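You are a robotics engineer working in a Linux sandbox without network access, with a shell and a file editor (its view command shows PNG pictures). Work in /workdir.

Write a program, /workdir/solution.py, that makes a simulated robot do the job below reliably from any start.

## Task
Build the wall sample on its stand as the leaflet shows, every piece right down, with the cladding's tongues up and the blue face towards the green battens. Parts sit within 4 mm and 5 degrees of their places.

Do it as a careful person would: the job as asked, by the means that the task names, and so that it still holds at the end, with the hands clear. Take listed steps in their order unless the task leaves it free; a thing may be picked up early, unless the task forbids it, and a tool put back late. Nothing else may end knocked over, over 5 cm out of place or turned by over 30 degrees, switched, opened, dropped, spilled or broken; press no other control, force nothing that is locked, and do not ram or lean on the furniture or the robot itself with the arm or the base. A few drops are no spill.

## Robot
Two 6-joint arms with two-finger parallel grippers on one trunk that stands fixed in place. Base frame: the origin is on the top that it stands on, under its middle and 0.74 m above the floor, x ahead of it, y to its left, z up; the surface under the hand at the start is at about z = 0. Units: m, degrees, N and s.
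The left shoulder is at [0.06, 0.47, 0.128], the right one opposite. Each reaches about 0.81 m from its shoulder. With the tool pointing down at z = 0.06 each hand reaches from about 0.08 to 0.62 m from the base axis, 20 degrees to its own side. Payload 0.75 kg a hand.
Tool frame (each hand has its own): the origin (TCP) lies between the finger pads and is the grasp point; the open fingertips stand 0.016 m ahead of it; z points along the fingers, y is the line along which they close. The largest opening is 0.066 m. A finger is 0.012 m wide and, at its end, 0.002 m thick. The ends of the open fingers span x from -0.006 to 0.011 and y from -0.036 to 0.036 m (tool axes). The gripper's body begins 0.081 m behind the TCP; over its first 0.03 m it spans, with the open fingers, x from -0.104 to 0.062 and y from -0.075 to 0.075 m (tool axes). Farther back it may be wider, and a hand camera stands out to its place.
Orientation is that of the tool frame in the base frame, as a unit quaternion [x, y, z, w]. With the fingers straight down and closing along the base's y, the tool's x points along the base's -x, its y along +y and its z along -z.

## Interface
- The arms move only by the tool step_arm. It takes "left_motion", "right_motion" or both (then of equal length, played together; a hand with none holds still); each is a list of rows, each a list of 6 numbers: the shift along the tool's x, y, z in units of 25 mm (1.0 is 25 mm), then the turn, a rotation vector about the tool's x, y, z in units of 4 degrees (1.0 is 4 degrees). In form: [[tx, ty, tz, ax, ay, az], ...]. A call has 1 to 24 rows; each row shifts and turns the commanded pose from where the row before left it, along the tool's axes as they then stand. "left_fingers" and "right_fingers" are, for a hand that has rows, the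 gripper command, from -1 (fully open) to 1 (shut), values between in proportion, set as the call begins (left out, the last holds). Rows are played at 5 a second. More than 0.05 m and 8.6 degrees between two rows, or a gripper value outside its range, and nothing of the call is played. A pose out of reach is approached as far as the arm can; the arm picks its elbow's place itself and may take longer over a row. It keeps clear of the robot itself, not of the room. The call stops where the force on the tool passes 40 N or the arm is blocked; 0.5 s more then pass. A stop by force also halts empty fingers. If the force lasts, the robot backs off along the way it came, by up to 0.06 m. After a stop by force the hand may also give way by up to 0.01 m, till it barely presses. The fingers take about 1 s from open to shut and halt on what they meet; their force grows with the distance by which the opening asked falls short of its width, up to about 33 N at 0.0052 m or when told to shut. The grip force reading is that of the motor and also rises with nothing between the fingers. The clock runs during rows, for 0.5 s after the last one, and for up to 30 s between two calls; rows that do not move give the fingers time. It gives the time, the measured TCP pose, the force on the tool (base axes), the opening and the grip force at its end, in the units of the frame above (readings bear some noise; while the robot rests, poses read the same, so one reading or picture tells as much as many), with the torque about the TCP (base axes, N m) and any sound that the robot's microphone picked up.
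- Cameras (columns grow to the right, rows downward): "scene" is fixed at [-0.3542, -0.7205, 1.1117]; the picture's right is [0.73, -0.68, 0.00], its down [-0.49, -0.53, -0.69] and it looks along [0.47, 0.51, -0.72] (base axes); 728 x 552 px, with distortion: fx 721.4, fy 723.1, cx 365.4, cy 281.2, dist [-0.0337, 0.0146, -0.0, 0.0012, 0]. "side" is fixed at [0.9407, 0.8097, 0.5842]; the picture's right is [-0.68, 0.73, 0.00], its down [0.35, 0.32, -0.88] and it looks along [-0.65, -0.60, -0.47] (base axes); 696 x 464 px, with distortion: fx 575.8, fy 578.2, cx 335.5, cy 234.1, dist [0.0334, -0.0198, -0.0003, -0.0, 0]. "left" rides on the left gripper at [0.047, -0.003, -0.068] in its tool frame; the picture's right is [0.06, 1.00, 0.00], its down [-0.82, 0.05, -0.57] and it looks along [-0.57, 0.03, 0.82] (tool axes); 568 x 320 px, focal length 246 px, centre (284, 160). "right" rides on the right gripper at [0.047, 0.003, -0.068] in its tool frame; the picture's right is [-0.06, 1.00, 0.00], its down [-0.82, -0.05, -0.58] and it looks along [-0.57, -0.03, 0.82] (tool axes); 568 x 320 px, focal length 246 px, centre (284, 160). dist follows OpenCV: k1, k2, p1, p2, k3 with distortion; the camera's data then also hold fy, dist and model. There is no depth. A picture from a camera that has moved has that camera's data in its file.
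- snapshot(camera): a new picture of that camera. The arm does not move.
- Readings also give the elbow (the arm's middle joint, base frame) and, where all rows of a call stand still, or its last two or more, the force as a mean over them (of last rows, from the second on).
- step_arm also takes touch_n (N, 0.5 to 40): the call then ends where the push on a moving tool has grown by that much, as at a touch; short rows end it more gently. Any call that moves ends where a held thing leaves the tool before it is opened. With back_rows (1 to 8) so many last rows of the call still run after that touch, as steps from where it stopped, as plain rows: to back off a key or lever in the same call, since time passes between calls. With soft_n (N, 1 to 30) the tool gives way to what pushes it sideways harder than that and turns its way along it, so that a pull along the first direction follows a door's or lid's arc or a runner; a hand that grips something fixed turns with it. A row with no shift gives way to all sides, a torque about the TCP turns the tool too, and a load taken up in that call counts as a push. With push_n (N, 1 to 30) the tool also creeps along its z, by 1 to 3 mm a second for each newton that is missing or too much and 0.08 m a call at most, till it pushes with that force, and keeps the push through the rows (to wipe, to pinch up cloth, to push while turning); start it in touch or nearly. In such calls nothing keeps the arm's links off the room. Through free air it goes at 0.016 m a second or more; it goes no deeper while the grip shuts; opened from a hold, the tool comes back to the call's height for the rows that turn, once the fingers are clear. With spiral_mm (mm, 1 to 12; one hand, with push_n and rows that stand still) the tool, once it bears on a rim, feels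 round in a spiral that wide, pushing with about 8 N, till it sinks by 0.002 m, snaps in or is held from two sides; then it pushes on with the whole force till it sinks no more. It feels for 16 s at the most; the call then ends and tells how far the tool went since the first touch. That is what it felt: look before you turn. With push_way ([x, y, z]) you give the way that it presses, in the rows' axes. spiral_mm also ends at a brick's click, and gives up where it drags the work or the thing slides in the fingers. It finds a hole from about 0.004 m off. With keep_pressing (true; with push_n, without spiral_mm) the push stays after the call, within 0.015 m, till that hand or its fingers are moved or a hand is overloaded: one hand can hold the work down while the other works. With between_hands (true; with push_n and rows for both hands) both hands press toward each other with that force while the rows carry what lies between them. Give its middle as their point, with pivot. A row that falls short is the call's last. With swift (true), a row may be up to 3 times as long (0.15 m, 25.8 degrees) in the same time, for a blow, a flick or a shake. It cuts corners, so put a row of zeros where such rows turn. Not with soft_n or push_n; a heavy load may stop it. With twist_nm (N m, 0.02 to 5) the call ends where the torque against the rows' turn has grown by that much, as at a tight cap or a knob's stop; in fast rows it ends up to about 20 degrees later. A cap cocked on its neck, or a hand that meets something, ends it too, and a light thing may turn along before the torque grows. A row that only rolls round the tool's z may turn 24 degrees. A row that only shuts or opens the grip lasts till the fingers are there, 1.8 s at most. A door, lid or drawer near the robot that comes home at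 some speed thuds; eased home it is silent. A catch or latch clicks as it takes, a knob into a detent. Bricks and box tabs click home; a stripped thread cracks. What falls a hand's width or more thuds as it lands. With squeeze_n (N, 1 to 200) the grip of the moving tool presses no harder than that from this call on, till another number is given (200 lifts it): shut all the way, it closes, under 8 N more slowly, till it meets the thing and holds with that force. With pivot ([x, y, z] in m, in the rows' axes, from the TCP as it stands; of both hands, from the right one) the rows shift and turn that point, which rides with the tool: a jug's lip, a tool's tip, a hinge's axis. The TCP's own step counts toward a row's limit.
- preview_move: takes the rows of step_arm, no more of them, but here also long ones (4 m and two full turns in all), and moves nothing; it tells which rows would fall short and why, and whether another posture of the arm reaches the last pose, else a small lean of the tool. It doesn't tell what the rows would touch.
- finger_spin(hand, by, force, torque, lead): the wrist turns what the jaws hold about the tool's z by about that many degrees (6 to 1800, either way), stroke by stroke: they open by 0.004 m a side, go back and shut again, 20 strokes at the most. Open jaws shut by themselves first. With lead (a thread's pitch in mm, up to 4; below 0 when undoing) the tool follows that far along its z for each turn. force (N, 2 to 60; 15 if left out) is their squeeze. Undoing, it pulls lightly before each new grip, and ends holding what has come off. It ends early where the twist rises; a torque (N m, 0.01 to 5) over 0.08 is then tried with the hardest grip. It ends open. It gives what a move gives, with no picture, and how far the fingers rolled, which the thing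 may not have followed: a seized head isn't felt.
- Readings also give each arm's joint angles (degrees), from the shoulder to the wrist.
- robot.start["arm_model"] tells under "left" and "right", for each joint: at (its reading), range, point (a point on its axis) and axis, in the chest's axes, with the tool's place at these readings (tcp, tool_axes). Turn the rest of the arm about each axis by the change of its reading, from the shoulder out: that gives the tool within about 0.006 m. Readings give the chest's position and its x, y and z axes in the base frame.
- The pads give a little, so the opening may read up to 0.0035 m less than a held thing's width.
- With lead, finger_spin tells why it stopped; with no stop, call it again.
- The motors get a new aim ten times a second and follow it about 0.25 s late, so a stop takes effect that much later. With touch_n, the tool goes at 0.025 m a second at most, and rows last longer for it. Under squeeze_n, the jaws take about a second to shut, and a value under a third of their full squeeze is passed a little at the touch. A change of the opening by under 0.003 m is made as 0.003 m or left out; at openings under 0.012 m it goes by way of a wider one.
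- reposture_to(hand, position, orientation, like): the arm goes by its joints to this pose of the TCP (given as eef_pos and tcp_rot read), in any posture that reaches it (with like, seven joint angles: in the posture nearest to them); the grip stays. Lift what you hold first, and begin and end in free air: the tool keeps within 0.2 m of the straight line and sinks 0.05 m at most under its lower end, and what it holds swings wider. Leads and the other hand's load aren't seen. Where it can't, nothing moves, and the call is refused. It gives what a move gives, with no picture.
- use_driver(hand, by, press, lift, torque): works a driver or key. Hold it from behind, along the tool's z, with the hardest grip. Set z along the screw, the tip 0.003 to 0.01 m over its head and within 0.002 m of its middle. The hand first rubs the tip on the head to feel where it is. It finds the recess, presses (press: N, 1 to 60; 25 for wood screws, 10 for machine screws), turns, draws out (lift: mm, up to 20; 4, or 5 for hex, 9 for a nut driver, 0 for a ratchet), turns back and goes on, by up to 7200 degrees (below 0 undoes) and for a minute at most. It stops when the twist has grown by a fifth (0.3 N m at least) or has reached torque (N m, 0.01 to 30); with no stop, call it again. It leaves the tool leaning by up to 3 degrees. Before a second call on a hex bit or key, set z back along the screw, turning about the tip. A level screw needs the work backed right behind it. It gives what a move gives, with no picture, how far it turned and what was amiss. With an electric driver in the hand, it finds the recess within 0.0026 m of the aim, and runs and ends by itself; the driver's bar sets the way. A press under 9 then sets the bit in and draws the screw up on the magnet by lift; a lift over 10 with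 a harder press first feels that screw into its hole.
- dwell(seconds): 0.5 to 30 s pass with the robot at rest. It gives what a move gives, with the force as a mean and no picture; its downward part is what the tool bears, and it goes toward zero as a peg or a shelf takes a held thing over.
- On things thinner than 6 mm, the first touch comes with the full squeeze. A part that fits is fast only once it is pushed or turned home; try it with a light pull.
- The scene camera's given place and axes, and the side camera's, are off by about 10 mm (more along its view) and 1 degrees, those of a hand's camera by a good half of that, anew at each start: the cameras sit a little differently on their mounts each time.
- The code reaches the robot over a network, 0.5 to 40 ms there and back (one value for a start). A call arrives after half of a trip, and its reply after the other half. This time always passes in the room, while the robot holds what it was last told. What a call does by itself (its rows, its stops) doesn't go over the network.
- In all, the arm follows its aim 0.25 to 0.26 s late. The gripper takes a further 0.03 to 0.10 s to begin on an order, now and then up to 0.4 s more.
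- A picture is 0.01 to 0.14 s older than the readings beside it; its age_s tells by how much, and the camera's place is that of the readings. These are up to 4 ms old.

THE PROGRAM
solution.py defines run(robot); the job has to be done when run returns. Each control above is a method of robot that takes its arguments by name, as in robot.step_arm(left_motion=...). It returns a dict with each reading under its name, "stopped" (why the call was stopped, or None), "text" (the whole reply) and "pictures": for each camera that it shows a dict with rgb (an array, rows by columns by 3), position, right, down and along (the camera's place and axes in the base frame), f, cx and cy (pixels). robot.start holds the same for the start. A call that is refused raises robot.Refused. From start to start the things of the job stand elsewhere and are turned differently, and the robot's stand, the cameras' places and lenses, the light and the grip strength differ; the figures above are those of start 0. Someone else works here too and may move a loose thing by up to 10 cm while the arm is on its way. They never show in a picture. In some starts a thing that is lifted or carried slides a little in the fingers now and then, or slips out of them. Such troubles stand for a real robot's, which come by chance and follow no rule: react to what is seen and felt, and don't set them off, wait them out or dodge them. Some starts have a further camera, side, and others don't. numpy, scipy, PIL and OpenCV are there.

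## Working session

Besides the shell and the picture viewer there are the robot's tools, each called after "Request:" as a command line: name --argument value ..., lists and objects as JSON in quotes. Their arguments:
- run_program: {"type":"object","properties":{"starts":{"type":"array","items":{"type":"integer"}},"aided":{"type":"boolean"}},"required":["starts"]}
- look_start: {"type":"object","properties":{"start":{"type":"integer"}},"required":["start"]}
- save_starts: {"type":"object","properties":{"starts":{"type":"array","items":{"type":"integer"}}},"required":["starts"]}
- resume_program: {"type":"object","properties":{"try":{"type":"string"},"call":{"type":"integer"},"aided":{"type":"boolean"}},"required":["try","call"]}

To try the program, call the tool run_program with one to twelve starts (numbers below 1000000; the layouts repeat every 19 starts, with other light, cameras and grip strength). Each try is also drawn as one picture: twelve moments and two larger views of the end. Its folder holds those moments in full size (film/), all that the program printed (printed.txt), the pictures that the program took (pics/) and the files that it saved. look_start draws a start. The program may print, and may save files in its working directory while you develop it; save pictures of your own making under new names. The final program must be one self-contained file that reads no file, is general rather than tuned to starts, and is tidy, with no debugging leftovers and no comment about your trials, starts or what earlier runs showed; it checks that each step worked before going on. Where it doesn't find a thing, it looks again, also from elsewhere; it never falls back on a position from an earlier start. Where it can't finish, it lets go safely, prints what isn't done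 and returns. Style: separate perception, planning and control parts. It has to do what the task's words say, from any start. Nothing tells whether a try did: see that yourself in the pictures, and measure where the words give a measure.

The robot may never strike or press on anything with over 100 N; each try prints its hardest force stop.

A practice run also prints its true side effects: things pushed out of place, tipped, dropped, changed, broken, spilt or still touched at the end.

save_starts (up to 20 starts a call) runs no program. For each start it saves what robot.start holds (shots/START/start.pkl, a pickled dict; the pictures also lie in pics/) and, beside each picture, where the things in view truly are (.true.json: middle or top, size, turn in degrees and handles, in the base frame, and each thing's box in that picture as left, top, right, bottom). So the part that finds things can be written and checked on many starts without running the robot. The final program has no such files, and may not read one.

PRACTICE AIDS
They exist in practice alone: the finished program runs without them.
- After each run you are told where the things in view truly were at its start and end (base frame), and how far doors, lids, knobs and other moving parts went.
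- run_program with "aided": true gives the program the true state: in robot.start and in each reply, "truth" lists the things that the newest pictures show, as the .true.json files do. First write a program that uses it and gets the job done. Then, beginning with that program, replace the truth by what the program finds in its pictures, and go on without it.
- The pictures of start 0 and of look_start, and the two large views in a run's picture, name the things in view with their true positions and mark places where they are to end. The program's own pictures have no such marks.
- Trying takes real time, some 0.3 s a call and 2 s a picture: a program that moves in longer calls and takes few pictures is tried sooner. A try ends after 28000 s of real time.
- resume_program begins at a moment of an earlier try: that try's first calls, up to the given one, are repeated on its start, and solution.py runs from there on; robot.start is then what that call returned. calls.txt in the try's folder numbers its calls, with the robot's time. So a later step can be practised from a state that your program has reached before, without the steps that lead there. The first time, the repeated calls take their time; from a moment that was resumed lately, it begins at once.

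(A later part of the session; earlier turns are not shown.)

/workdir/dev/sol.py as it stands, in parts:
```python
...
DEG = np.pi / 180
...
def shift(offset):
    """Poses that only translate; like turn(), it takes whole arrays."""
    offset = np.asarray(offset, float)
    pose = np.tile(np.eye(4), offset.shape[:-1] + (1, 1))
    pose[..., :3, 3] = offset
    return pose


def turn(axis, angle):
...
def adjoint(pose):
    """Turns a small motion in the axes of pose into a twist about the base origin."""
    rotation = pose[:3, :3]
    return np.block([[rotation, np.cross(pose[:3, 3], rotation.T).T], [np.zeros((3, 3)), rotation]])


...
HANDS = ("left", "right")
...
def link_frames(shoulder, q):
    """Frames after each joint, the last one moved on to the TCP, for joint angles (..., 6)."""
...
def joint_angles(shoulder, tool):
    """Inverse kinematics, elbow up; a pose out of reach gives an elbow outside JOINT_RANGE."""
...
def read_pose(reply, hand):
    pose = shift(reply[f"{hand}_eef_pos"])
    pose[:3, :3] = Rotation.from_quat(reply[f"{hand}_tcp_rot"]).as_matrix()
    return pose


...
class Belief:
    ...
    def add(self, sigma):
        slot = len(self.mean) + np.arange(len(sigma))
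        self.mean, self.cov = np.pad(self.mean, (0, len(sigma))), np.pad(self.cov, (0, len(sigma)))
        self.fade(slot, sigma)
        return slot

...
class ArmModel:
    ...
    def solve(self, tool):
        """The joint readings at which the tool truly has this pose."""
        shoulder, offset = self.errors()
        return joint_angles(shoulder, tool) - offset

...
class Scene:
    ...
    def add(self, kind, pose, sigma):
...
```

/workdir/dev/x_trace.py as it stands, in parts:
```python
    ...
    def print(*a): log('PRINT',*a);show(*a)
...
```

```bash
cd /workdir; cat > tmp/c1.py <<'E'
import sys;sys.path[:0]=['/workdir/dev']
from sol import *
import pickle
np.set_printoptions(suppress=True,precision=2,linewidth=220)
def load(s):
    D=pickle.load(open(f'/workdir/runs/015_start{s}/log.pkl','rb'));out={}
    for h in HANDS:
        sh=np.add(D['start']['arm_model'][h]['point'][1],D['start']['chest position']);rows=[]
        for e in D['log']:
            r=e['reply'];q=joint_angles(sh,read_pose(r,h));c=joint_angles(sh,e['aim'][h]);fr=link_frames(sh,q)
            J=np.array([adjoint(shift(-fr[-1][:3,3])@f)[:,3+a] for f,a in zip(fr,(Z,Y,Y,Z,Y,Z))])
            w=np.r_[r[h+'_force'],r[h+'_wrist_torque']];m=r.get(h+'_mean force')
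            rows.append(dict(q=q,c=c,tau=J@w,n=e['n'],z=e['zeros'],w=w,m=m,J=J,ja=np.array(r[h+'_joint angles']),t=r['t'],sh=sh))
        out[h]=rows
    return out,D
if __name__=='__main__':
    o,D=load(16);print(D['log'][-1]['reply'].keys());print(D['log'][-1]['reply']['text'])
    R=o['right']
    for a,b in list(zip(R,R[1:]))[:62]:
        print(b['n'],b['z'],'dc',((b['c']-a['c'])/DEG).round(1),'trail',((b['c']-b['q'])/DEG),'tau',b['tau'])
E
python3 tmp/c1.py
```

```text
dict_keys(['stopped', 'text', 't', 'left_eef_pos', 'left_tcp_rot', 'left_force', 'left_mean force', 'left_wrist_torque', 'left_gripper_width', 'left_grip_force', 'left_joint angles', 'left_elbow', 'right_eef_pos', 'right_tcp_rot', 'right_force', 'right_mean force', 'right_wrist_torque', 'right_gripper_width', 'right_grip_force', 'right_joint angles', 'right_elbow', "left joints allow a turn about the tool's z of", "right joints allow a turn about the tool's z of", 'chest position', 'chest axes', 'truth'])
t: 151.3
left_eef_pos: [0.2833, 0.3263, 0.2765]
left_tcp_rot: [0.125, 0.989, -0.015, 0.074]
left_force: [-3.4, 4.4, -5.7]
left_mean force: [-4.02, 3.79, -5.9]
left_wrist_torque: [-0.15, -0.02, -0.02]
left_gripper_width: 0.066
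left_grip_force: 0.0
left_joint angles: [34.5, -22.5, 0.0, 103.7, -2.3, 90.5, 19.7]
left_elbow: [0.011, 0.5039, 0.4281]
right_eef_pos: [0.3363, -0.294, 0.2742]
right_tcp_rot: [0.032, 0.997, -0.005, 0.072]
right_force: [-3.5, -1.2, -5.0]
right_mean force: [-3.22, -0.82, -5.18]
right_wrist_torque: [0.01, -0.11, -0.12]
right_gripper_width: 0.066
right_grip_force: 0.2
right_joint angles: [35.8, -9.7, 0.0, 92.4, -5.5, 91.1, 39.0]
right_elbow: [0.067, -0.4651, 0.434]
left joints allow a turn about the tool's z of: [190.0, -150.0]
right joints allow a turn about the tool's z of: [130.0, -210.0]
chest position: [0.0002, -0.0, 0.1282]
chest axes: [[1.0, 0.0, 0.0], [0.0, 1.0, 0.0], [0.0, 0.0, 1.0]]
3 1 dc [0. 0. 0. 0. 0. 0.] trail [-0.1  -0.16  0.09  0.08  0.12  0.  ] tau [ 0.19 -0.05 -2.42 -0.22 -1.4  -0.11]
1 0 dc [ 0.5  0.3 -0.3 -0.4 -0.1  0.6] trail [-0.12  0.22 -0.34  0.13  0.11 -0.45] tau [-0.22  0.27  0.55 -0.03  0.22 -0.08]
1 0 dc [-0.1  0.2 -0.5  0.4  0.6 -0.1] trail [-0.28  0.38 -0.85  0.54  0.36 -0.63] tau [-0.22  0.83  1.68 -0.04  0.34 -0.06]
1 0 dc [-0.  -1.2  1.5 -0.3 -0.8 -0. ] trail [-0.23 -0.37  0.38  0.13 -0.15 -0.47] tau [ 0.43 -0.17 -2.74  0.05 -1.52  0.11]
1 0 dc [-0.   0.1 -1.8 -0.   1.7 -0.4] trail [-0.23 -0.11 -0.82  0.1   0.17 -0.48] tau [0.1  1.32 1.75 0.44 0.06 0.1 ]
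1 0 dc [-0.   0.2 -1.9 -0.   1.7 -0.4] trail [-0.16  0.14 -0.63 -0.01  0.08 -0.37] tau [0.03 0.76 1.78 0.4  0.46 0.11]
1 0 dc [ 0.   0.2 -1.9 -0.   1.7 -0.4] trail [-0.23  0.36 -0.61  0.02  0.08 -0.41] tau [-0.36  0.7   2.4   0.23  0.92  0.11]
1 0 dc [ 0.2  0.9 -1.  -0.   0.8 -0.2] trail [-0.09  0.59 -0.6   0.09  0.02 -0.28] tau [-0.44  0.34  2.65  0.17  1.35  0.01]
1 0 dc [-0.7  0.1 -0.1  0.3 -0.5  0.1] trail [-0.56  0.62 -0.68  0.2   0.05 -0.12] tau [-0.05  0.35  1.91  0.09  1.1  -0.05]
1 0 dc [ 0.3  0.4 -0.3 -0.  -0.1  0.8] trail [-0.21  0.38 -0.45  0.18 -0.02  0.13] tau [-0.45  0.48  2.65 -0.11  1.23 -0.09]
1 0 dc [ 0.  -0.2  1.9  0.  -1.7  0.3] trail [-0.24  0.12  0.37  0.14 -0.13 -0.06] tau [ 0.01 -0.75 -1.62 -0.31 -0.45 -0.12]
1 0 dc [-0.  -0.2  1.9  0.  -1.7  0.3] trail [-0.18 -0.1   0.47  0.21 -0.2   0.1 ] tau [ 0.22 -0.36 -1.67 -0.22 -0.75 -0.09]
1 0 dc [ 0.  -0.1  1.8  0.  -1.7  0.3] trail [-0.16 -0.19  0.49  0.1  -0.17  0.1 ] tau [ 0.31 -0.62 -2.08 -0.21 -0.8  -0.09]
1 0 dc [ 1.  -0.7  1.1 -0.5 -0.2  0.2] trail [ 0.17 -0.28  0.21 -0.01  0.09  0.01] tau [-0.05 -0.23 -2.64 -0.43 -1.42 -0.13]
1 0 dc [-1.3 -0.4  0.8  0.6 -0.4 -1. ] trail [-0.67 -0.35  0.23  0.63  0.11 -0.59] tau [ 0.5   0.16 -2.3   0.   -1.43  0.12]
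1 0 dc [ 0.3  0.2  0.2 -0.3  0.  -0.3] trail [-0.31 -0.04  0.11  0.08  0.2  -0.18] tau [ 0.63 -0.35 -2.49  0.13 -1.22  0.13]
1 0 dc [ 0.   0.1 -1.8 -0.   1.7 -0.3] trail [-0.3   0.12 -0.96  0.12  0.62 -0.27] tau [0.22 0.84 1.47 0.38 0.24 0.11]
1 0 dc [-0.   0.1 -1.9 -0.   1.7 -0.3] trail [-0.29  0.27 -0.85  0.04  0.59 -0.24] tau [0.27 0.66 1.83 0.48 0.59 0.11]
1 0 dc [ 0.   0.2 -1.9 -0.   1.7 -0.4] trail [-0.31  0.47 -1.06  0.04  0.58 -0.39] tau [0.05 0.68 1.99 0.38 0.68 0.09]
16 1 dc [-22.7   4.8  -1.    6.3  -7.3 -32.1] trail [-0.09  0.55 -0.58 -0.14 -0.19 -0.38] tau [0.43 0.65 2.75 0.44 1.49 0.1 ]
3 1 dc [ 0.2  0.3  0.2 -0.2 -0.4  0.1] trail [ 0.1   0.48 -0.29 -0.27 -0.15  0.  ] tau [-0.01 -0.07  1.31  0.06  1.04  0.04]
3 1 dc [-0.1 -0.3  0.1  0.3  0.  -0.1] trail [ 0.02  0.23 -0.17  0.02 -0.15 -0.1 ] tau [0.05 0.33 0.81 0.05 0.25 0.03]
3 1 dc [ 0.1  0.5 -0.7  0.5  0.2  0.6] trail [ 0.08  0.69 -0.7  -0.06 -0.04  0.25] tau [-0.13  0.74  2.96 -0.04  1.41 -0.1 ]
3 1 dc [ 0.   0.1 -1.9  0.   1.7 -0.1] trail [ 0.14  0.64 -0.72 -0.15  0.11  0.18] tau [-0.21  0.68  3.05 -0.02  1.53  0.  ]
3 1 dc [-0.   0.2 -1.9 -0.   1.7 -0.1] trail [ 0.12  0.57 -0.6  -0.14  0.04 -0.06] tau [-0.37  0.38  2.84 -0.17  1.52 -0.03]
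3 1 dc [ 0.   0.2 -2.  -0.   1.7 -0.2] trail [ 0.14  0.55 -0.68 -0.14  0.14 -0.17] tau [-0.05  0.91  3.16  0.19  1.42  0.09]
3 1 dc [-0.7 -0.2  0.5 -1.2 -0.1 -1.2] trail [-0.11  0.29 -0.08 -0.53 -0.04 -0.33] tau [ 0.47  0.01 -0.98  0.35 -0.53  0.09]
3 1 dc [ 0.3 -0.5 -0.   0.9  0.3 -0.8] trail [ 0.3  -0.19 -0.07 -0.18 -0.05 -0.1 ] tau [ 0.12  0.26 -0.55  0.04 -0.64  0.08]
3 1 dc [ 0.9  0.3 -0.2 -0.5  0.4  1.8] trail [ 0.4   0.07 -0.26 -0.13  0.22  0.67] tau [-0.39  0.17 -0.96 -0.3  -0.88 -0.08]
3 1 dc [-0.  -0.2  2.   0.  -1.7  0.2] trail [ 0.39 -0.   -0.03 -0.13  0.06  0.67] tau [-0.05 -0.13 -2.95 -0.2  -1.82 -0.09]
3 1 dc [ 0.  -0.2  1.9  0.  -1.7  0.2] trail [ 0.39 -0.01  0.02 -0.12  0.02  0.68] tau [-0.12 -0.42 -2.88 -0.23 -1.56 -0.1 ]
3 1 dc [ 0.  -0.1  1.9  0.  -1.7  0.2] trail [ 0.43 -0.04  0.09 -0.19  0.04  0.26] tau [-0.33 -0.66 -2.08 -0.39 -0.98 -0.11]
3 1 dc [-0.9  0.3 -0.1  0.7 -0.6 -1. ] trail [-0.3   0.31 -0.07  0.11 -0.09 -0.54] tau [ 0.58 -0.29 -1.19  0.31 -0.52  0.1 ]
3 1 dc [-0.  -1.   0.9 -0.3 -0.6 -0.3] trail [-0.12 -0.17  0.02 -0.16  0.04 -0.23] tau [ 0.55  0.07 -2.17  0.3  -1.39  0.12]
3 1 dc [ 0.   0.5 -0.5  0.4  0.5  0.8] trail [-0.05  0.28 -0.43 -0.13  0.24  0.56] tau [ 0.47  0.65  0.6   0.2  -0.13 -0.09]
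3 1 dc [ 0.   0.1 -1.9  0.   1.7 -0.1] trail [ 0.03  0.43 -0.84 -0.12  0.34  0.4 ] tau [0.2  1.11 2.45 0.22 0.86 0.04]
3 1 dc [-0.   0.2 -1.9 -0.   1.7 -0.1] trail [ 0.1   0.62 -0.77 -0.13  0.23  0.25] tau [0.13 0.72 2.76 0.21 1.31 0.05]
3 1 dc [ 0.   0.2 -2.  -0.   1.7 -0.2] trail [ 0.15  0.73 -0.74 -0.22  0.33  0.16] tau [-0.18  0.57  3.14  0.06  1.67  0.11]
16 1 dc [ 11.2  -3.2   9.3 -10.2  -5.3  25.1] trail [ 0.41 -0.03  0.05 -0.15  0.11  0.61] tau [ 0.29 -0.07 -2.8  -0.25 -1.69 -0.11]
1 2 dc [-0.   0.2 -0.5  0.1  0.4 -0.3] trail [ 0.44  0.17 -0.48 -0.13  0.11  0.32] tau [-0.26  1.01  1.61  0.15  0.29 -0.01]
1 2 dc [ 0.3 -0.6  0.9 -0.7 -0.5  0.2] trail [ 0.59 -0.19  0.16 -0.12  0.11  0.18] tau [ 0.36  0.36 -2.54 -0.14 -1.77  0.11]
1 2 dc [ 0.2 -0.   0.2  0.3 -0.6  1.2] trail [ 0.36  0.07 -0.13  0.09  0.2   0.03] tau [ 0.02  0.23 -1.94 -0.45 -1.32 -0.11]
1 2 dc [-0.   0.1 -1.8  0.   1.7 -0.5] trail [ 0.36  0.18 -0.83  0.14  0.23 -0.3 ] tau [-0.5   1.24  1.85  0.07  0.31  0.14]
1 2 dc [ 0.   0.1 -1.9 -0.   1.7 -0.5] trail [ 0.24  0.34 -1.07  0.18  0.42 -0.57] tau [-0.52  1.07  1.97  0.07  0.48  0.11]
1 2 dc [-0.   0.2 -1.9 -0.   1.7 -0.5] trail [ 0.31  0.55 -1.04  0.06  0.41 -0.35] tau [-0.59  1.05  2.15  0.06  0.64  0.15]
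1 2 dc [-0.8  0.   0.   0.8  0.  -1.4] trail [-0.06  0.49 -0.52 -0.12 -0.14 -0.18] tau [-0.03  0.74  2.2   0.37  0.95  0.09]
1 2 dc [ 1.   0.5  0.  -0.9  0.2  1.1] trail [ 0.34  0.86 -0.62 -0.01  0.31  0.47] tau [-0.53 -0.21  0.68 -0.13  0.61 -0.08]
1 2 dc [-0.9 -0.2  0.1  0.4 -0.6 -1.1] trail [-0.12  0.54 -0.37 -0.04 -0.23 -0.35] tau [-0.04 -0.09  1.75  0.26  1.34  0.1 ]
1 2 dc [ 0.  -0.2  1.9  0.  -1.7  0.4] trail [-0.15  0.34  0.24  0.02 -0.26  0.05] tau [ 0.36 -0.88 -1.99 -0.23 -0.63 -0.11]
1 2 dc [ 0.  -0.1  1.9  0.  -1.7  0.4] trail [-0.14  0.28  0.17 -0.03 -0.27  0.3 ] tau [ 0.82 -0.41 -2.    0.04 -0.95 -0.12]
1 2 dc [-0.  -0.1  1.8 -0.  -1.7  0.4] trail [-0.12  0.18  0.35 -0.02 -0.35  0.19] tau [ 0.49 -0.78 -1.88 -0.16 -0.64 -0.16]
1 2 dc [ 0.7  0.8 -0.4 -0.9  0.6  0.5] trail [ 0.39  0.65 -0.04  0.05  0.1  -0.01] tau [-0.51 -0.69 -0.05 -0.27  0.3  -0.07]
1 2 dc [-0.5 -1.7  1.6  0.7 -1.4  0.5] trail [-0.04 -0.09  0.1   0.12 -0.05  0.25] tau [ 0.69 -0.14 -2.77 -0.21 -1.62 -0.14]
1 2 dc [-0.4  0.5 -0.6  0.7  0.5 -1. ] trail [ 0.06  0.35 -0.49 -0.15  0.23 -0.12] tau [0.37 0.51 0.99 0.4  0.22 0.09]
1 2 dc [-0.   0.1 -1.8  0.   1.7 -0.4] trail [ 0.14  0.45 -0.78 -0.2   0.26 -0.19] tau [0.18 0.96 2.13 0.47 0.68 0.11]
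1 2 dc [ 0.   0.1 -1.8  0.   1.7 -0.4] trail [ 0.09  0.51 -0.64 -0.09  0.12 -0.23] tau [-0.03  0.67  2.55  0.44  1.13  0.13]
1 2 dc [-0.   0.2 -1.9 -0.   1.7 -0.4] trail [ 0.09  0.64 -0.77 -0.15  0.2  -0.24] tau [0.21 1.   2.96 0.65 1.16 0.1 ]
16 1 dc [ 4.4  2.2  2.4 -1.7 -2.3  7.4] trail [ 0.7   0.72  0.18 -0.31 -0.02  0.31] tau [-0.55 -1.27 -1.31 -0.59  0.07 -0.11]
3 0 dc [-0.2 -0.1  0.3  0.1 -0.6  0.5] trail [ 0.47  0.53  0.08 -0.14 -0.07  0.58] tau [-0.04 -0.59 -1.65 -0.29 -0.6  -0.06]
3 0 dc [-0.2 -0.   0.3 -0.2 -0.3 -0.9] trail [ 0.28  0.51 -0.09  0.06  0.29 -0.21] tau [-0.07 -0.61 -1.49 -0.24 -0.59  0.07]
3 0 dc [ 0.3 -0.6  0.9 -0.2  0.   0.1] trail [ 0.41 -0.08  0.21 -0.07  0.15 -0.04] tau [ 0.2  -0.04 -2.61 -0.31 -1.66  0.04]
3 0 dc [ 0.   0.1 -1.8  0.   1.6 -0.5] trail [ 0.42 -0.   -0.8  -0.08  0.29 -0.18] tau [-0.24  1.54  1.71  0.33  0.01  0.13]
```

```bash
cd /workdir; cat > tmp/c2.py <<'E'
from c1 import *
o,D=load(16)
R=o['right']
for a,b in list(zip(R,R[1:]))[:40]:
    J=b['J'];w=b['w']
    print(b['n'],b['z'],'dq',((b['q']-a['q'])/DEG).round(1),'trail',((b['c']-b['q'])/DEG),'F',(J[:3,:3]@w[:3]).round(1),'T',J[3:,3:]@w[3:])
E
cd tmp; python3 c2.py
```

```text
3 1 dq [ 0.  -0.1  0.  -0.   0.   0. ] trail [-0.1  -0.16  0.09  0.08  0.12  0.  ] F [ 0.1 -0.2 -2.5] T [ 0.06  0.1  -0.11]
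1 0 dq [ 0.5 -0.1  0.1 -0.4 -0.1  1.1] trail [-0.12  0.22 -0.34  0.13  0.11 -0.45] F [-0.3  0.2  0.5] T [ 0.1   0.05 -0.08]
1 0 dq [ 0.1  0.  -0.  -0.   0.4  0. ] trail [-0.28  0.38 -0.85  0.54  0.36 -0.63] F [-0.3  1.   1.8] T [-0.07 -0.15 -0.06]
1 0 dq [-0.1 -0.4  0.2  0.1 -0.3 -0.2] trail [-0.23 -0.37  0.38  0.13 -0.15 -0.47] F [ 0.6 -0.2 -2.8] T [0.06 0.11 0.11]
1 0 dq [ 0.  -0.1 -0.6  0.   1.4 -0.3] trail [-0.23 -0.11 -0.82  0.1   0.17 -0.48] F [0.2 1.5 1.9] T [ 0.06 -0.13  0.1 ]
1 0 dq [-0.1 -0.1 -2.1  0.1  1.8 -0.5] trail [-0.16  0.14 -0.63 -0.01  0.08 -0.37] F [0.1 0.9 1.9] T [ 0.05 -0.14  0.11]
1 0 dq [ 0.1  0.  -2.  -0.1  1.7 -0.3] trail [-0.23  0.36 -0.61  0.02  0.08 -0.41] F [-0.3  0.8  2.5] T [ 0.07 -0.12  0.11]
1 0 dq [ 0.   0.7 -1.  -0.1  0.8 -0.3] trail [-0.09  0.59 -0.6   0.09  0.02 -0.28] F [-0.5  0.4  2.7] T [ 0.1  -0.09  0.01]
1 0 dq [-0.2  0.1 -0.   0.2 -0.5 -0.1] trail [-0.56  0.62 -0.68  0.2   0.05 -0.12] F [-0.1  0.2  1.8] T [-0.11  0.12 -0.05]
1 0 dq [-0.   0.6 -0.6 -0.  -0.   0.6] trail [-0.21  0.38 -0.45  0.18 -0.02  0.13] F [-0.6  0.6  2.8] T [-0.1  -0.13 -0.09]
1 0 dq [ 0.   0.   1.1  0.1 -1.6  0.5] trail [-0.24  0.12  0.37  0.14 -0.13 -0.06] F [-0.1 -0.9 -1.7] T [-0.02  0.09 -0.12]
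1 0 dq [-0.1  0.   1.8 -0.  -1.6  0.2] trail [-0.18 -0.1   0.47  0.21 -0.2   0.1 ] F [ 0.2 -0.5 -1.8] T [-0.08  0.08 -0.09]
1 0 dq [-0.  -0.   1.8  0.1 -1.7  0.3] trail [-0.16 -0.19  0.49  0.1  -0.17  0.1 ] F [ 0.3 -0.8 -2.2] T [-0.09  0.12 -0.09]
1 0 dq [ 0.7 -0.6  1.4 -0.4 -0.5  0.3] trail [ 0.17 -0.28  0.21 -0.01  0.09  0.01] F [-0.2 -0.4 -2.8] T [ 0.08  0.11 -0.13]
1 0 dq [-0.5 -0.3  0.7 -0.  -0.4 -0.4] trail [-0.67 -0.35  0.23  0.63  0.11 -0.59] F [ 0.7  0.  -2.4] T [-0.11  0.14  0.12]
1 0 dq [-0.1 -0.1  0.3  0.3 -0.1 -0.7] trail [-0.31 -0.04  0.11  0.08  0.2  -0.18] F [ 0.8 -0.4 -2.6] T [-0.05  0.12  0.13]
1 0 dq [-0.  -0.1 -0.7 -0.   1.3 -0.3] trail [-0.3   0.12 -0.96  0.12  0.62 -0.27] F [0.3 1.  1.6] T [-0.06 -0.11  0.11]
1 0 dq [-0.  -0.  -2.   0.1  1.7 -0.4] trail [-0.29  0.27 -0.85  0.04  0.59 -0.24] F [0.4 0.8 2. ] T [-0.05 -0.12  0.11]
1 0 dq [ 0.  -0.  -1.7 -0.   1.7 -0.2] trail [-0.31  0.47 -1.06  0.04  0.58 -0.39] F [0.1 0.8 2.1] T [ 0.   -0.11  0.09]
16 1 dq [-22.9   4.8  -1.5   6.5  -6.5 -32.1] trail [-0.09  0.55 -0.58 -0.14 -0.19 -0.38] F [0.5 0.6 2.7] T [-0.06  0.06  0.1 ]
3 1 dq [ 0.   0.4 -0.1 -0.1 -0.4 -0.3] trail [ 0.1   0.48 -0.29 -0.27 -0.15  0.  ] F [ 0.  -0.2  1.2] T [-0.04  0.12  0.04]
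3 1 dq [ 0. -0.  0. -0.  0.  0.] trail [ 0.02  0.23 -0.17  0.02 -0.15 -0.1 ] F [0.1 0.4 0.9] T [-0.04 -0.1   0.03]
3 1 dq [ 0.   0.1 -0.2  0.6  0.   0.3] trail [ 0.08  0.69 -0.7  -0.06 -0.04  0.25] F [-0.2  0.9  3.1] T [-0.06 -0.12 -0.1 ]
3 1 dq [-0.1  0.2 -1.8  0.1  1.6 -0.1] trail [ 0.14  0.64 -0.72 -0.15  0.11  0.18] F [-0.2  0.8  3.2] T [-0.06 -0.11  0.  ]
3 1 dq [ 0.   0.2 -2.  -0.   1.8  0.1] trail [ 0.12  0.57 -0.6  -0.14  0.04 -0.06] F [-0.4  0.5  3. ] T [-0.07 -0.17 -0.03]
3 1 dq [-0.   0.3 -1.9 -0.   1.6 -0. ] trail [ 0.14  0.55 -0.68 -0.14  0.14 -0.17] F [0.  1.1 3.3] T [-0.   -0.16  0.09]
3 1 dq [-0.5  0.  -0.1 -0.8  0.1 -1. ] trail [-0.11  0.29 -0.08 -0.53 -0.04 -0.33] F [ 0.6 -0.1 -1.1] T [0.06 0.15 0.09]
3 1 dq [-0.1  0.  -0.   0.5  0.3 -1. ] trail [ 0.3  -0.19 -0.07 -0.18 -0.05 -0.1 ] F [ 0.2  0.4 -0.4] T [-0.06 -0.11  0.08]
3 1 dq [ 0.8 -0.  -0.  -0.6  0.1  1. ] trail [ 0.4   0.07 -0.26 -0.13  0.22  0.67] F [-0.5  0.3 -0.9] T [ 0.06 -0.12 -0.08]
3 1 dq [ 0.  -0.2  1.7  0.  -1.6  0.2] trail [ 0.39 -0.   -0.03 -0.13  0.06  0.67] F [-0.1 -0.2 -3.1] T [ 0.07  0.1  -0.09]
3 1 dq [ 0.  -0.2  1.9  0.  -1.7  0.2] trail [ 0.39 -0.01  0.02 -0.12  0.02  0.68] F [-0.2 -0.5 -3. ] T [ 0.09  0.12 -0.1 ]
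3 1 dq [-0.  -0.1  1.8  0.1 -1.7  0.6] trail [ 0.43 -0.04  0.09 -0.19  0.04  0.26] F [-0.4 -0.7 -2.1] T [ 0.01 -0.   -0.11]
3 1 dq [-0.1 -0.   0.   0.4 -0.5 -0.2] trail [-0.3   0.31 -0.07  0.11 -0.09 -0.54] F [ 0.7 -0.4 -1.3] T [-0.05  0.11  0.1 ]
3 1 dq [-0.2 -0.5  0.8 -0.  -0.7 -0.6] trail [-0.12 -0.17  0.02 -0.16  0.04 -0.23] F [ 0.7 -0.  -2.3] T [-0.    0.11  0.12]
3 1 dq [-0.   0.1 -0.1  0.4  0.3 -0. ] trail [-0.05  0.28 -0.43 -0.13  0.24  0.56] F [0.4 0.8 0.7] T [-0.08 -0.13 -0.09]
3 1 dq [-0.1 -0.  -1.4 -0.   1.6  0. ] trail [ 0.03  0.43 -0.84 -0.12  0.34  0.4 ] F [0.2 1.2 2.5] T [-0.07 -0.1   0.04]
3 1 dq [-0.1 -0.  -2.   0.   1.8 -0. ] trail [ 0.1   0.62 -0.77 -0.13  0.23  0.25] F [0.2 0.8 2.9] T [-0.05 -0.11  0.05]
3 1 dq [-0.1  0.1 -2.   0.1  1.6 -0.1] trail [ 0.15  0.73 -0.74 -0.22  0.33  0.16] F [-0.1  0.7  3.3] T [-0.07 -0.11  0.11]
16 1 dq [ 10.9  -2.4   8.5 -10.3  -5.1  24.7] trail [ 0.41 -0.03  0.05 -0.15  0.11  0.61] F [ 0.2 -0.2 -2.9] T [ 0.11  0.11 -0.11]
1 2 dq [-0.1  0.  -0.   0.1  0.4  0. ] trail [ 0.44  0.17 -0.48 -0.13  0.11  0.32] F [-0.3  1.1  1.7] T [ 0.06 -0.12 -0.01]
```

```bash
cd /workdir/tmp; cat > c2.py <<'E'
from c1 import *
o,D=load(16)
R=o['right']
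for a,b in list(zip(R,R[1:]))[:45]:
    J=b['J'];w=b['w'];tw=J[3:,3:]@w[3:];Jv=J[:,:3].T
    t=np.linalg.solve(Jv[:,:3],Jv@Jv.T@w[:3]-Jv[:,3:]@tw)
    print(b['n'],b['z'],'dq',((b['q']-a['q'])/DEG).round(1),'trail',((b['c']-b['q'])/DEG),'F',t.round(1),'T',tw)
E
python3 c2.py
```

```text
3 1 dq [ 0.  -0.1  0.  -0.   0.   0. ] trail [-0.1  -0.16  0.09  0.08  0.12  0.  ] F [-0.1  0.9 -3.6] T [ 0.06  0.1  -0.11]
1 0 dq [ 0.5 -0.1  0.1 -0.4 -0.1  1.1] trail [-0.12  0.22 -0.34  0.13  0.11 -0.45] F [-0.5  0.1  0.5] T [ 0.1   0.05 -0.08]
1 0 dq [ 0.1  0.  -0.  -0.   0.4  0. ] trail [-0.28  0.38 -0.85  0.54  0.36 -0.63] F [-0.2  0.5  2.2] T [-0.07 -0.15 -0.06]
1 0 dq [-0.1 -0.4  0.2  0.1 -0.3 -0.2] trail [-0.23 -0.37  0.38  0.13 -0.15 -0.47] F [ 0.5  0.9 -3.9] T [0.06 0.11 0.11]
1 0 dq [ 0.  -0.1 -0.6  0.   1.4 -0.3] trail [-0.23 -0.11 -0.82  0.1   0.17 -0.48] F [0.4 1.2 2.2] T [ 0.06 -0.13  0.1 ]
1 0 dq [-0.1 -0.1 -2.1  0.1  1.8 -0.5] trail [-0.16  0.14 -0.63 -0.01  0.08 -0.37] F [0.3 0.4 2.5] T [ 0.05 -0.14  0.11]
1 0 dq [ 0.1  0.  -2.  -0.1  1.7 -0.3] trail [-0.23  0.36 -0.61  0.02  0.08 -0.41] F [-0.2  0.   3.3] T [ 0.07 -0.12  0.11]
1 0 dq [ 0.   0.7 -1.  -0.1  0.8 -0.3] trail [-0.09  0.59 -0.6   0.09  0.02 -0.28] F [-0.4 -0.6  3.7] T [ 0.1  -0.09  0.01]
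1 0 dq [-0.2  0.1 -0.   0.2 -0.5 -0.1] trail [-0.56  0.62 -0.68  0.2   0.05 -0.12] F [ 0.2 -0.4  2.4] T [-0.11  0.12 -0.05]
1 0 dq [-0.   0.6 -0.6 -0.  -0.   0.6] trail [-0.21  0.38 -0.45  0.18 -0.02  0.13] F [-0.5 -0.4  3.7] T [-0.1  -0.13 -0.09]
1 0 dq [ 0.   0.   1.1  0.1 -1.6  0.5] trail [-0.24  0.12  0.37  0.14 -0.13 -0.06] F [-0.3 -0.4 -2.2] T [-0.02  0.09 -0.12]
1 0 dq [-0.1  0.   1.8 -0.  -1.6  0.2] trail [-0.18 -0.1   0.47  0.21 -0.2   0.1 ] F [ 0.1  0.2 -2.4] T [-0.08  0.08 -0.09]
1 0 dq [-0.  -0.   1.8  0.1 -1.7  0.3] trail [-0.16 -0.19  0.49  0.1  -0.17  0.1 ] F [ 0.2 -0.1 -2.9] T [-0.09  0.12 -0.09]
1 0 dq [ 0.7 -0.6  1.4 -0.4 -0.5  0.3] trail [ 0.17 -0.28  0.21 -0.01  0.09  0.01] F [-0.6  0.8 -3.9] T [ 0.08  0.11 -0.13]
1 0 dq [-0.5 -0.3  0.7 -0.  -0.4 -0.4] trail [-0.67 -0.35  0.23  0.63  0.11 -0.59] F [ 0.8  1.2 -3.5] T [-0.11  0.14  0.12]
1 0 dq [-0.1 -0.1  0.3  0.3 -0.1 -0.7] trail [-0.31 -0.04  0.11  0.08  0.2  -0.18] F [ 0.9  0.6 -3.5] T [-0.05  0.12  0.13]
1 0 dq [-0.  -0.1 -0.7 -0.   1.3 -0.3] trail [-0.3   0.12 -0.96  0.12  0.62 -0.27] F [0.7 0.6 2. ] T [-0.06 -0.11  0.11]
1 0 dq [-0.  -0.  -2.   0.1  1.7 -0.4] trail [-0.29  0.27 -0.85  0.04  0.59 -0.24] F [0.8 0.2 2.6] T [-0.05 -0.12  0.11]
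1 0 dq [ 0.  -0.  -1.7 -0.   1.7 -0.2] trail [-0.31  0.47 -1.06  0.04  0.58 -0.39] F [0.4 0.2 2.7] T [ 0.   -0.11  0.09]
16 1 dq [-22.9   4.8  -1.5   6.5  -6.5 -32.1] trail [-0.09  0.55 -0.58 -0.14 -0.19 -0.38] F [ 0.9 -0.3  3.7] T [-0.06  0.06  0.1 ]
3 1 dq [ 0.   0.4 -0.1 -0.1 -0.4 -0.3] trail [ 0.1   0.48 -0.29 -0.27 -0.15  0.  ] F [ 0.1 -0.7  1.7] T [-0.04  0.12  0.04]
3 1 dq [ 0. -0.  0. -0.  0.  0.] trail [ 0.02  0.23 -0.17  0.02 -0.15 -0.1 ] F [0.2 0.1 1.2] T [-0.04 -0.1   0.03]
3 1 dq [ 0.   0.1 -0.2  0.6  0.   0.3] trail [ 0.08  0.69 -0.7  -0.06 -0.04  0.25] F [-0.2 -0.2  4.2] T [-0.06 -0.12 -0.1 ]
3 1 dq [-0.1  0.2 -1.8  0.1  1.6 -0.1] trail [ 0.14  0.64 -0.72 -0.15  0.11  0.18] F [-0.1 -0.3  4.3] T [-0.06 -0.11  0.  ]
3 1 dq [ 0.   0.2 -2.  -0.   1.8  0.1] trail [ 0.12  0.57 -0.6  -0.14  0.04 -0.06] F [-0.4 -0.6  4.3] T [-0.07 -0.17 -0.03]
3 1 dq [-0.   0.3 -1.9 -0.   1.6 -0. ] trail [ 0.14  0.55 -0.68 -0.14  0.14 -0.17] F [ 0.2 -0.   4.5] T [-0.   -0.16  0.09]
3 1 dq [-0.5  0.  -0.1 -0.8  0.1 -1. ] trail [-0.11  0.29 -0.08 -0.53 -0.04 -0.33] F [ 0.7  0.4 -1.7] T [0.06 0.15 0.09]
3 1 dq [-0.1  0.  -0.   0.5  0.3 -1. ] trail [ 0.3  -0.19 -0.07 -0.18 -0.05 -0.1 ] F [ 0.3  0.6 -0.7] T [-0.06 -0.11  0.08]
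3 1 dq [ 0.8 -0.  -0.  -0.6  0.1  1. ] trail [ 0.4   0.07 -0.26 -0.13  0.22  0.67] F [-0.8  0.7 -1.3] T [ 0.06 -0.12 -0.08]
3 1 dq [ 0.  -0.2  1.7  0.  -1.6  0.2] trail [ 0.39 -0.   -0.03 -0.13  0.06  0.67] F [-0.3  1.  -4.4] T [ 0.07  0.1  -0.09]
3 1 dq [ 0.  -0.2  1.9  0.  -1.7  0.2] trail [ 0.39 -0.01  0.02 -0.12  0.02  0.68] F [-0.5  0.6 -4.2] T [ 0.09  0.12 -0.1 ]
3 1 dq [-0.  -0.1  1.8  0.1 -1.7  0.6] trail [ 0.43 -0.04  0.09 -0.19  0.04  0.26] F [-0.7 -0.1 -2.8] T [ 0.01 -0.   -0.11]
3 1 dq [-0.1 -0.   0.   0.4 -0.5 -0.2] trail [-0.3   0.31 -0.07  0.11 -0.09 -0.54] F [ 1.   0.1 -1.8] T [-0.05  0.11  0.1 ]
3 1 dq [-0.2 -0.5  0.8 -0.  -0.7 -0.6] trail [-0.12 -0.17  0.02 -0.16  0.04 -0.23] F [ 0.9  1.  -3.3] T [-0.    0.11  0.12]
3 1 dq [-0.   0.1 -0.1  0.4  0.3 -0. ] trail [-0.05  0.28 -0.43 -0.13  0.24  0.56] F [0.6 0.7 0.8] T [-0.08 -0.13 -0.09]
3 1 dq [-0.1 -0.  -1.4 -0.   1.6  0. ] trail [ 0.03  0.43 -0.84 -0.12  0.34  0.4 ] F [0.5 0.5 3.3] T [-0.07 -0.1   0.04]
3 1 dq [-0.1 -0.  -2.   0.   1.8 -0. ] trail [ 0.1   0.62 -0.77 -0.13  0.23  0.25] F [ 0.4 -0.1  3.9] T [-0.05 -0.11  0.05]
3 1 dq [-0.1  0.1 -2.   0.1  1.6 -0.1] trail [ 0.15  0.73 -0.74 -0.22  0.33  0.16] F [ 0.1 -0.5  4.6] T [-0.07 -0.11  0.11]
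16 1 dq [ 10.9  -2.4   8.5 -10.3  -5.1  24.7] trail [ 0.41 -0.03  0.05 -0.15  0.11  0.61] F [-0.1  1.  -4.3] T [ 0.11  0.11 -0.11]
1 2 dq [-0.1  0.  -0.   0.1  0.4  0. ] trail [ 0.44  0.17 -0.48 -0.13  0.11  0.32] F [-0.3  0.8  2.1] T [ 0.06 -0.12 -0.01]
1 2 dq [ 0.2 -0.3  0.3 -0.7 -0.5  0.3] trail [ 0.59 -0.19  0.16 -0.12  0.11  0.18] F [ 0.4  1.6 -4. ] T [0.   0.13 0.11]
1 2 dq [ 0.4 -0.3  0.5  0.1 -0.7  1.4] trail [ 0.36  0.07 -0.13  0.09  0.2   0.03] F [-0.3  1.1 -3.1] T [-0.06  0.1  -0.11]
1 2 dq [-0.  -0.  -1.1 -0.   1.6 -0.1] trail [ 0.36  0.18 -0.83  0.14  0.23 -0.3 ] F [-0.3  1.   2.3] T [-0.01 -0.1   0.14]
1 2 dq [ 0.1 -0.  -1.6 -0.1  1.5 -0.2] trail [ 0.24  0.34 -1.07  0.18  0.42 -0.57] F [-0.4  0.7  2.6] T [-0.   -0.13  0.11]
1 2 dq [-0.1 -0.  -2.   0.1  1.7 -0.7] trail [ 0.31  0.55 -1.04  0.06  0.41 -0.35] F [-0.4  0.6  2.9] T [-0.03 -0.11  0.15]
```

```bash
cd /workdir/tmp; cat > c2.py <<'E'
from c1 import *
o,D=load(16)
R=o['right']
for a,b in list(zip(R,R[1:]))[:30]:
    J=b['J'];w=b['w'];tw=J[3:,3:]@w[3:];Jv=J[:,:3].T;Rz=turn(Z,b['q'][0])[:3,:3]
    print(b['n'],b['z'],'dq',((b['q']-a['q'])/DEG).round(1),'trail',((b['c']-b['q'])/DEG),'F',(w[:3]@Rz).round(1),'T',tw)
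print((Rz.T@Jv).round(3),b['q']/DEG)
E
python3 c2.py
```

```text
3 1 dq [ 0.  -0.1  0.  -0.   0.   0. ] trail [-0.1  -0.16  0.09  0.08  0.12  0.  ] F [ 7.4 -0.7  4. ] T [ 0.06  0.1  -0.11]
1 0 dq [ 0.5 -0.1  0.1 -0.4 -0.1  1.1] trail [-0.12  0.22 -0.34  0.13  0.11 -0.45] F [-0.8 -0.9 -1.1] T [ 0.1   0.05 -0.08]
1 0 dq [ 0.1  0.  -0.  -0.   0.4  0. ] trail [-0.28  0.38 -0.85  0.54  0.36 -0.63] F [-2.4 -0.8 -4.6] T [-0.07 -0.15 -0.06]
1 0 dq [-0.1 -0.4  0.2  0.1 -0.3 -0.2] trail [-0.23 -0.37  0.38  0.13 -0.15 -0.47] F [8.  0.8 4.6] T [0.06 0.11 0.11]
1 0 dq [ 0.  -0.1 -0.6  0.   1.4 -0.3] trail [-0.23 -0.11 -0.82  0.1   0.17 -0.48] F [-0.9  0.7 -5.8] T [ 0.06 -0.13  0.1 ]
1 0 dq [-0.1 -0.1 -2.1  0.1  1.8 -0.5] trail [-0.16  0.14 -0.63 -0.01  0.08 -0.37] F [-2.9  0.8 -4.9] T [ 0.05 -0.14  0.11]
1 0 dq [ 0.1  0.  -2.  -0.1  1.7 -0.3] trail [-0.23  0.36 -0.61  0.02  0.08 -0.41] F [-5.  -0.3 -5.9] T [ 0.07 -0.12  0.11]
1 0 dq [ 0.   0.7 -1.  -0.1  0.8 -0.3] trail [-0.09  0.59 -0.6   0.09  0.02 -0.28] F [-7.1 -0.6 -5.6] T [ 0.1  -0.09  0.01]
1 0 dq [-0.2  0.1 -0.   0.2 -0.5 -0.1] trail [-0.56  0.62 -0.68  0.2   0.05 -0.12] F [-4.8  0.5 -3.5] T [-0.11  0.12 -0.05]
1 0 dq [-0.   0.6 -0.6 -0.  -0.   0.6] trail [-0.21  0.38 -0.45  0.18 -0.02  0.13] F [-6.7 -1.1 -5.8] T [-0.1  -0.13 -0.09]
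1 0 dq [ 0.   0.   1.1  0.1 -1.6  0.5] trail [-0.24  0.12  0.37  0.14 -0.13 -0.06] F [ 2.5 -0.7  4.4] T [-0.02  0.09 -0.12]
1 0 dq [-0.1  0.   1.8 -0.  -1.6  0.2] trail [-0.18 -0.1   0.47  0.21 -0.2   0.1 ] F [ 4.  -0.   3.6] T [-0.08  0.08 -0.09]
1 0 dq [-0.  -0.   1.8  0.1 -1.7  0.3] trail [-0.16 -0.19  0.49  0.1  -0.17  0.1 ] F [4.4 0.3 4.7] T [-0.09  0.12 -0.09]
1 0 dq [ 0.7 -0.6  1.4 -0.4 -0.5  0.3] trail [ 0.17 -0.28  0.21 -0.01  0.09  0.01] F [ 7.5 -1.7  4.7] T [ 0.08  0.11 -0.13]
1 0 dq [-0.5 -0.3  0.7 -0.  -0.4 -0.4] trail [-0.67 -0.35  0.23  0.63  0.11 -0.59] F [7.8 1.2 3.3] T [-0.11  0.14  0.12]
1 0 dq [-0.1 -0.1  0.3  0.3 -0.1 -0.7] trail [-0.31 -0.04  0.11  0.08  0.2  -0.18] F [6.6 1.8 4.5] T [-0.05  0.12  0.13]
1 0 dq [-0.  -0.1 -0.7 -0.   1.3 -0.3] trail [-0.3   0.12 -0.96  0.12  0.62 -0.27] F [-1.7  1.4 -4.3] T [-0.06 -0.11  0.11]
1 0 dq [-0.  -0.  -2.   0.1  1.7 -0.4] trail [-0.29  0.27 -0.85  0.04  0.59 -0.24] F [-3.4  1.8 -4.6] T [-0.05 -0.12  0.11]
1 0 dq [ 0.  -0.  -1.7 -0.   1.7 -0.2] trail [-0.31  0.47 -1.06  0.04  0.58 -0.39] F [-3.8  1.  -5. ] T [ 0.   -0.11  0.09]
16 1 dq [-22.9   4.8  -1.5   6.5  -6.5 -32.1] trail [-0.09  0.55 -0.58 -0.14 -0.19 -0.38] F [-6.8  2.1 -4.7] T [-0.06  0.06  0.1 ]
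3 1 dq [ 0.   0.4 -0.1 -0.1 -0.4 -0.3] trail [ 0.1   0.48 -0.29 -0.27 -0.15  0.  ] F [-4.5  0.4 -1.2] T [-0.04  0.12  0.04]
3 1 dq [ 0. -0.  0. -0.  0.  0.] trail [ 0.02  0.23 -0.17  0.02 -0.15 -0.1 ] F [-1.6  0.3 -2. ] T [-0.04 -0.1   0.03]
3 1 dq [ 0.   0.1 -0.2  0.6  0.   0.3] trail [ 0.08  0.69 -0.7  -0.06 -0.04  0.25] F [-7.2 -0.3 -5.6] T [-0.06 -0.12 -0.1 ]
3 1 dq [-0.1  0.2 -1.8  0.1  1.6 -0.1] trail [ 0.14  0.64 -0.72 -0.15  0.11  0.18] F [-7.8 -0.2 -5.8] T [-0.06 -0.11  0.  ]
3 1 dq [ 0.   0.2 -2.  -0.   1.8  0.1] trail [ 0.12  0.57 -0.6  -0.14  0.04 -0.06] F [-8.1 -0.9 -5.4] T [-0.07 -0.17 -0.03]
3 1 dq [-0.   0.3 -1.9 -0.   1.6 -0. ] trail [ 0.14  0.55 -0.68 -0.14  0.14 -0.17] F [-7.4  0.5 -7. ] T [-0.   -0.16  0.09]
3 1 dq [-0.5  0.  -0.1 -0.8  0.1 -1. ] trail [-0.11  0.29 -0.08 -0.53 -0.04 -0.33] F [3.3 1.6 2. ] T [0.06 0.15 0.09]
3 1 dq [-0.1  0.  -0.   0.5  0.3 -1. ] trail [ 0.3  -0.19 -0.07 -0.18 -0.05 -0.1 ] F [2.7 0.5 0.1] T [-0.06 -0.11  0.08]
3 1 dq [ 0.8 -0.  -0.  -0.6  0.1  1. ] trail [ 0.4   0.07 -0.26 -0.13  0.22  0.67] F [ 3.7 -1.8  0.9] T [ 0.06 -0.12 -0.08]
3 1 dq [ 0.  -0.2  1.7  0.  -1.6  0.2] trail [ 0.39 -0.   -0.03 -0.13  0.06  0.67] F [ 9.3 -1.   5. ] T [ 0.07  0.1  -0.09]
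[[ 0.02  0.14 -0.16  0.   -0.2   0.  ]
 [ 0.31  0.    0.    0.2   0.    0.  ]
 [ 0.   -0.31 -0.31 -0.02 -0.01  0.  ]] [ 32.91 -10.85  93.82  -5.63  92.96  50.28]
```

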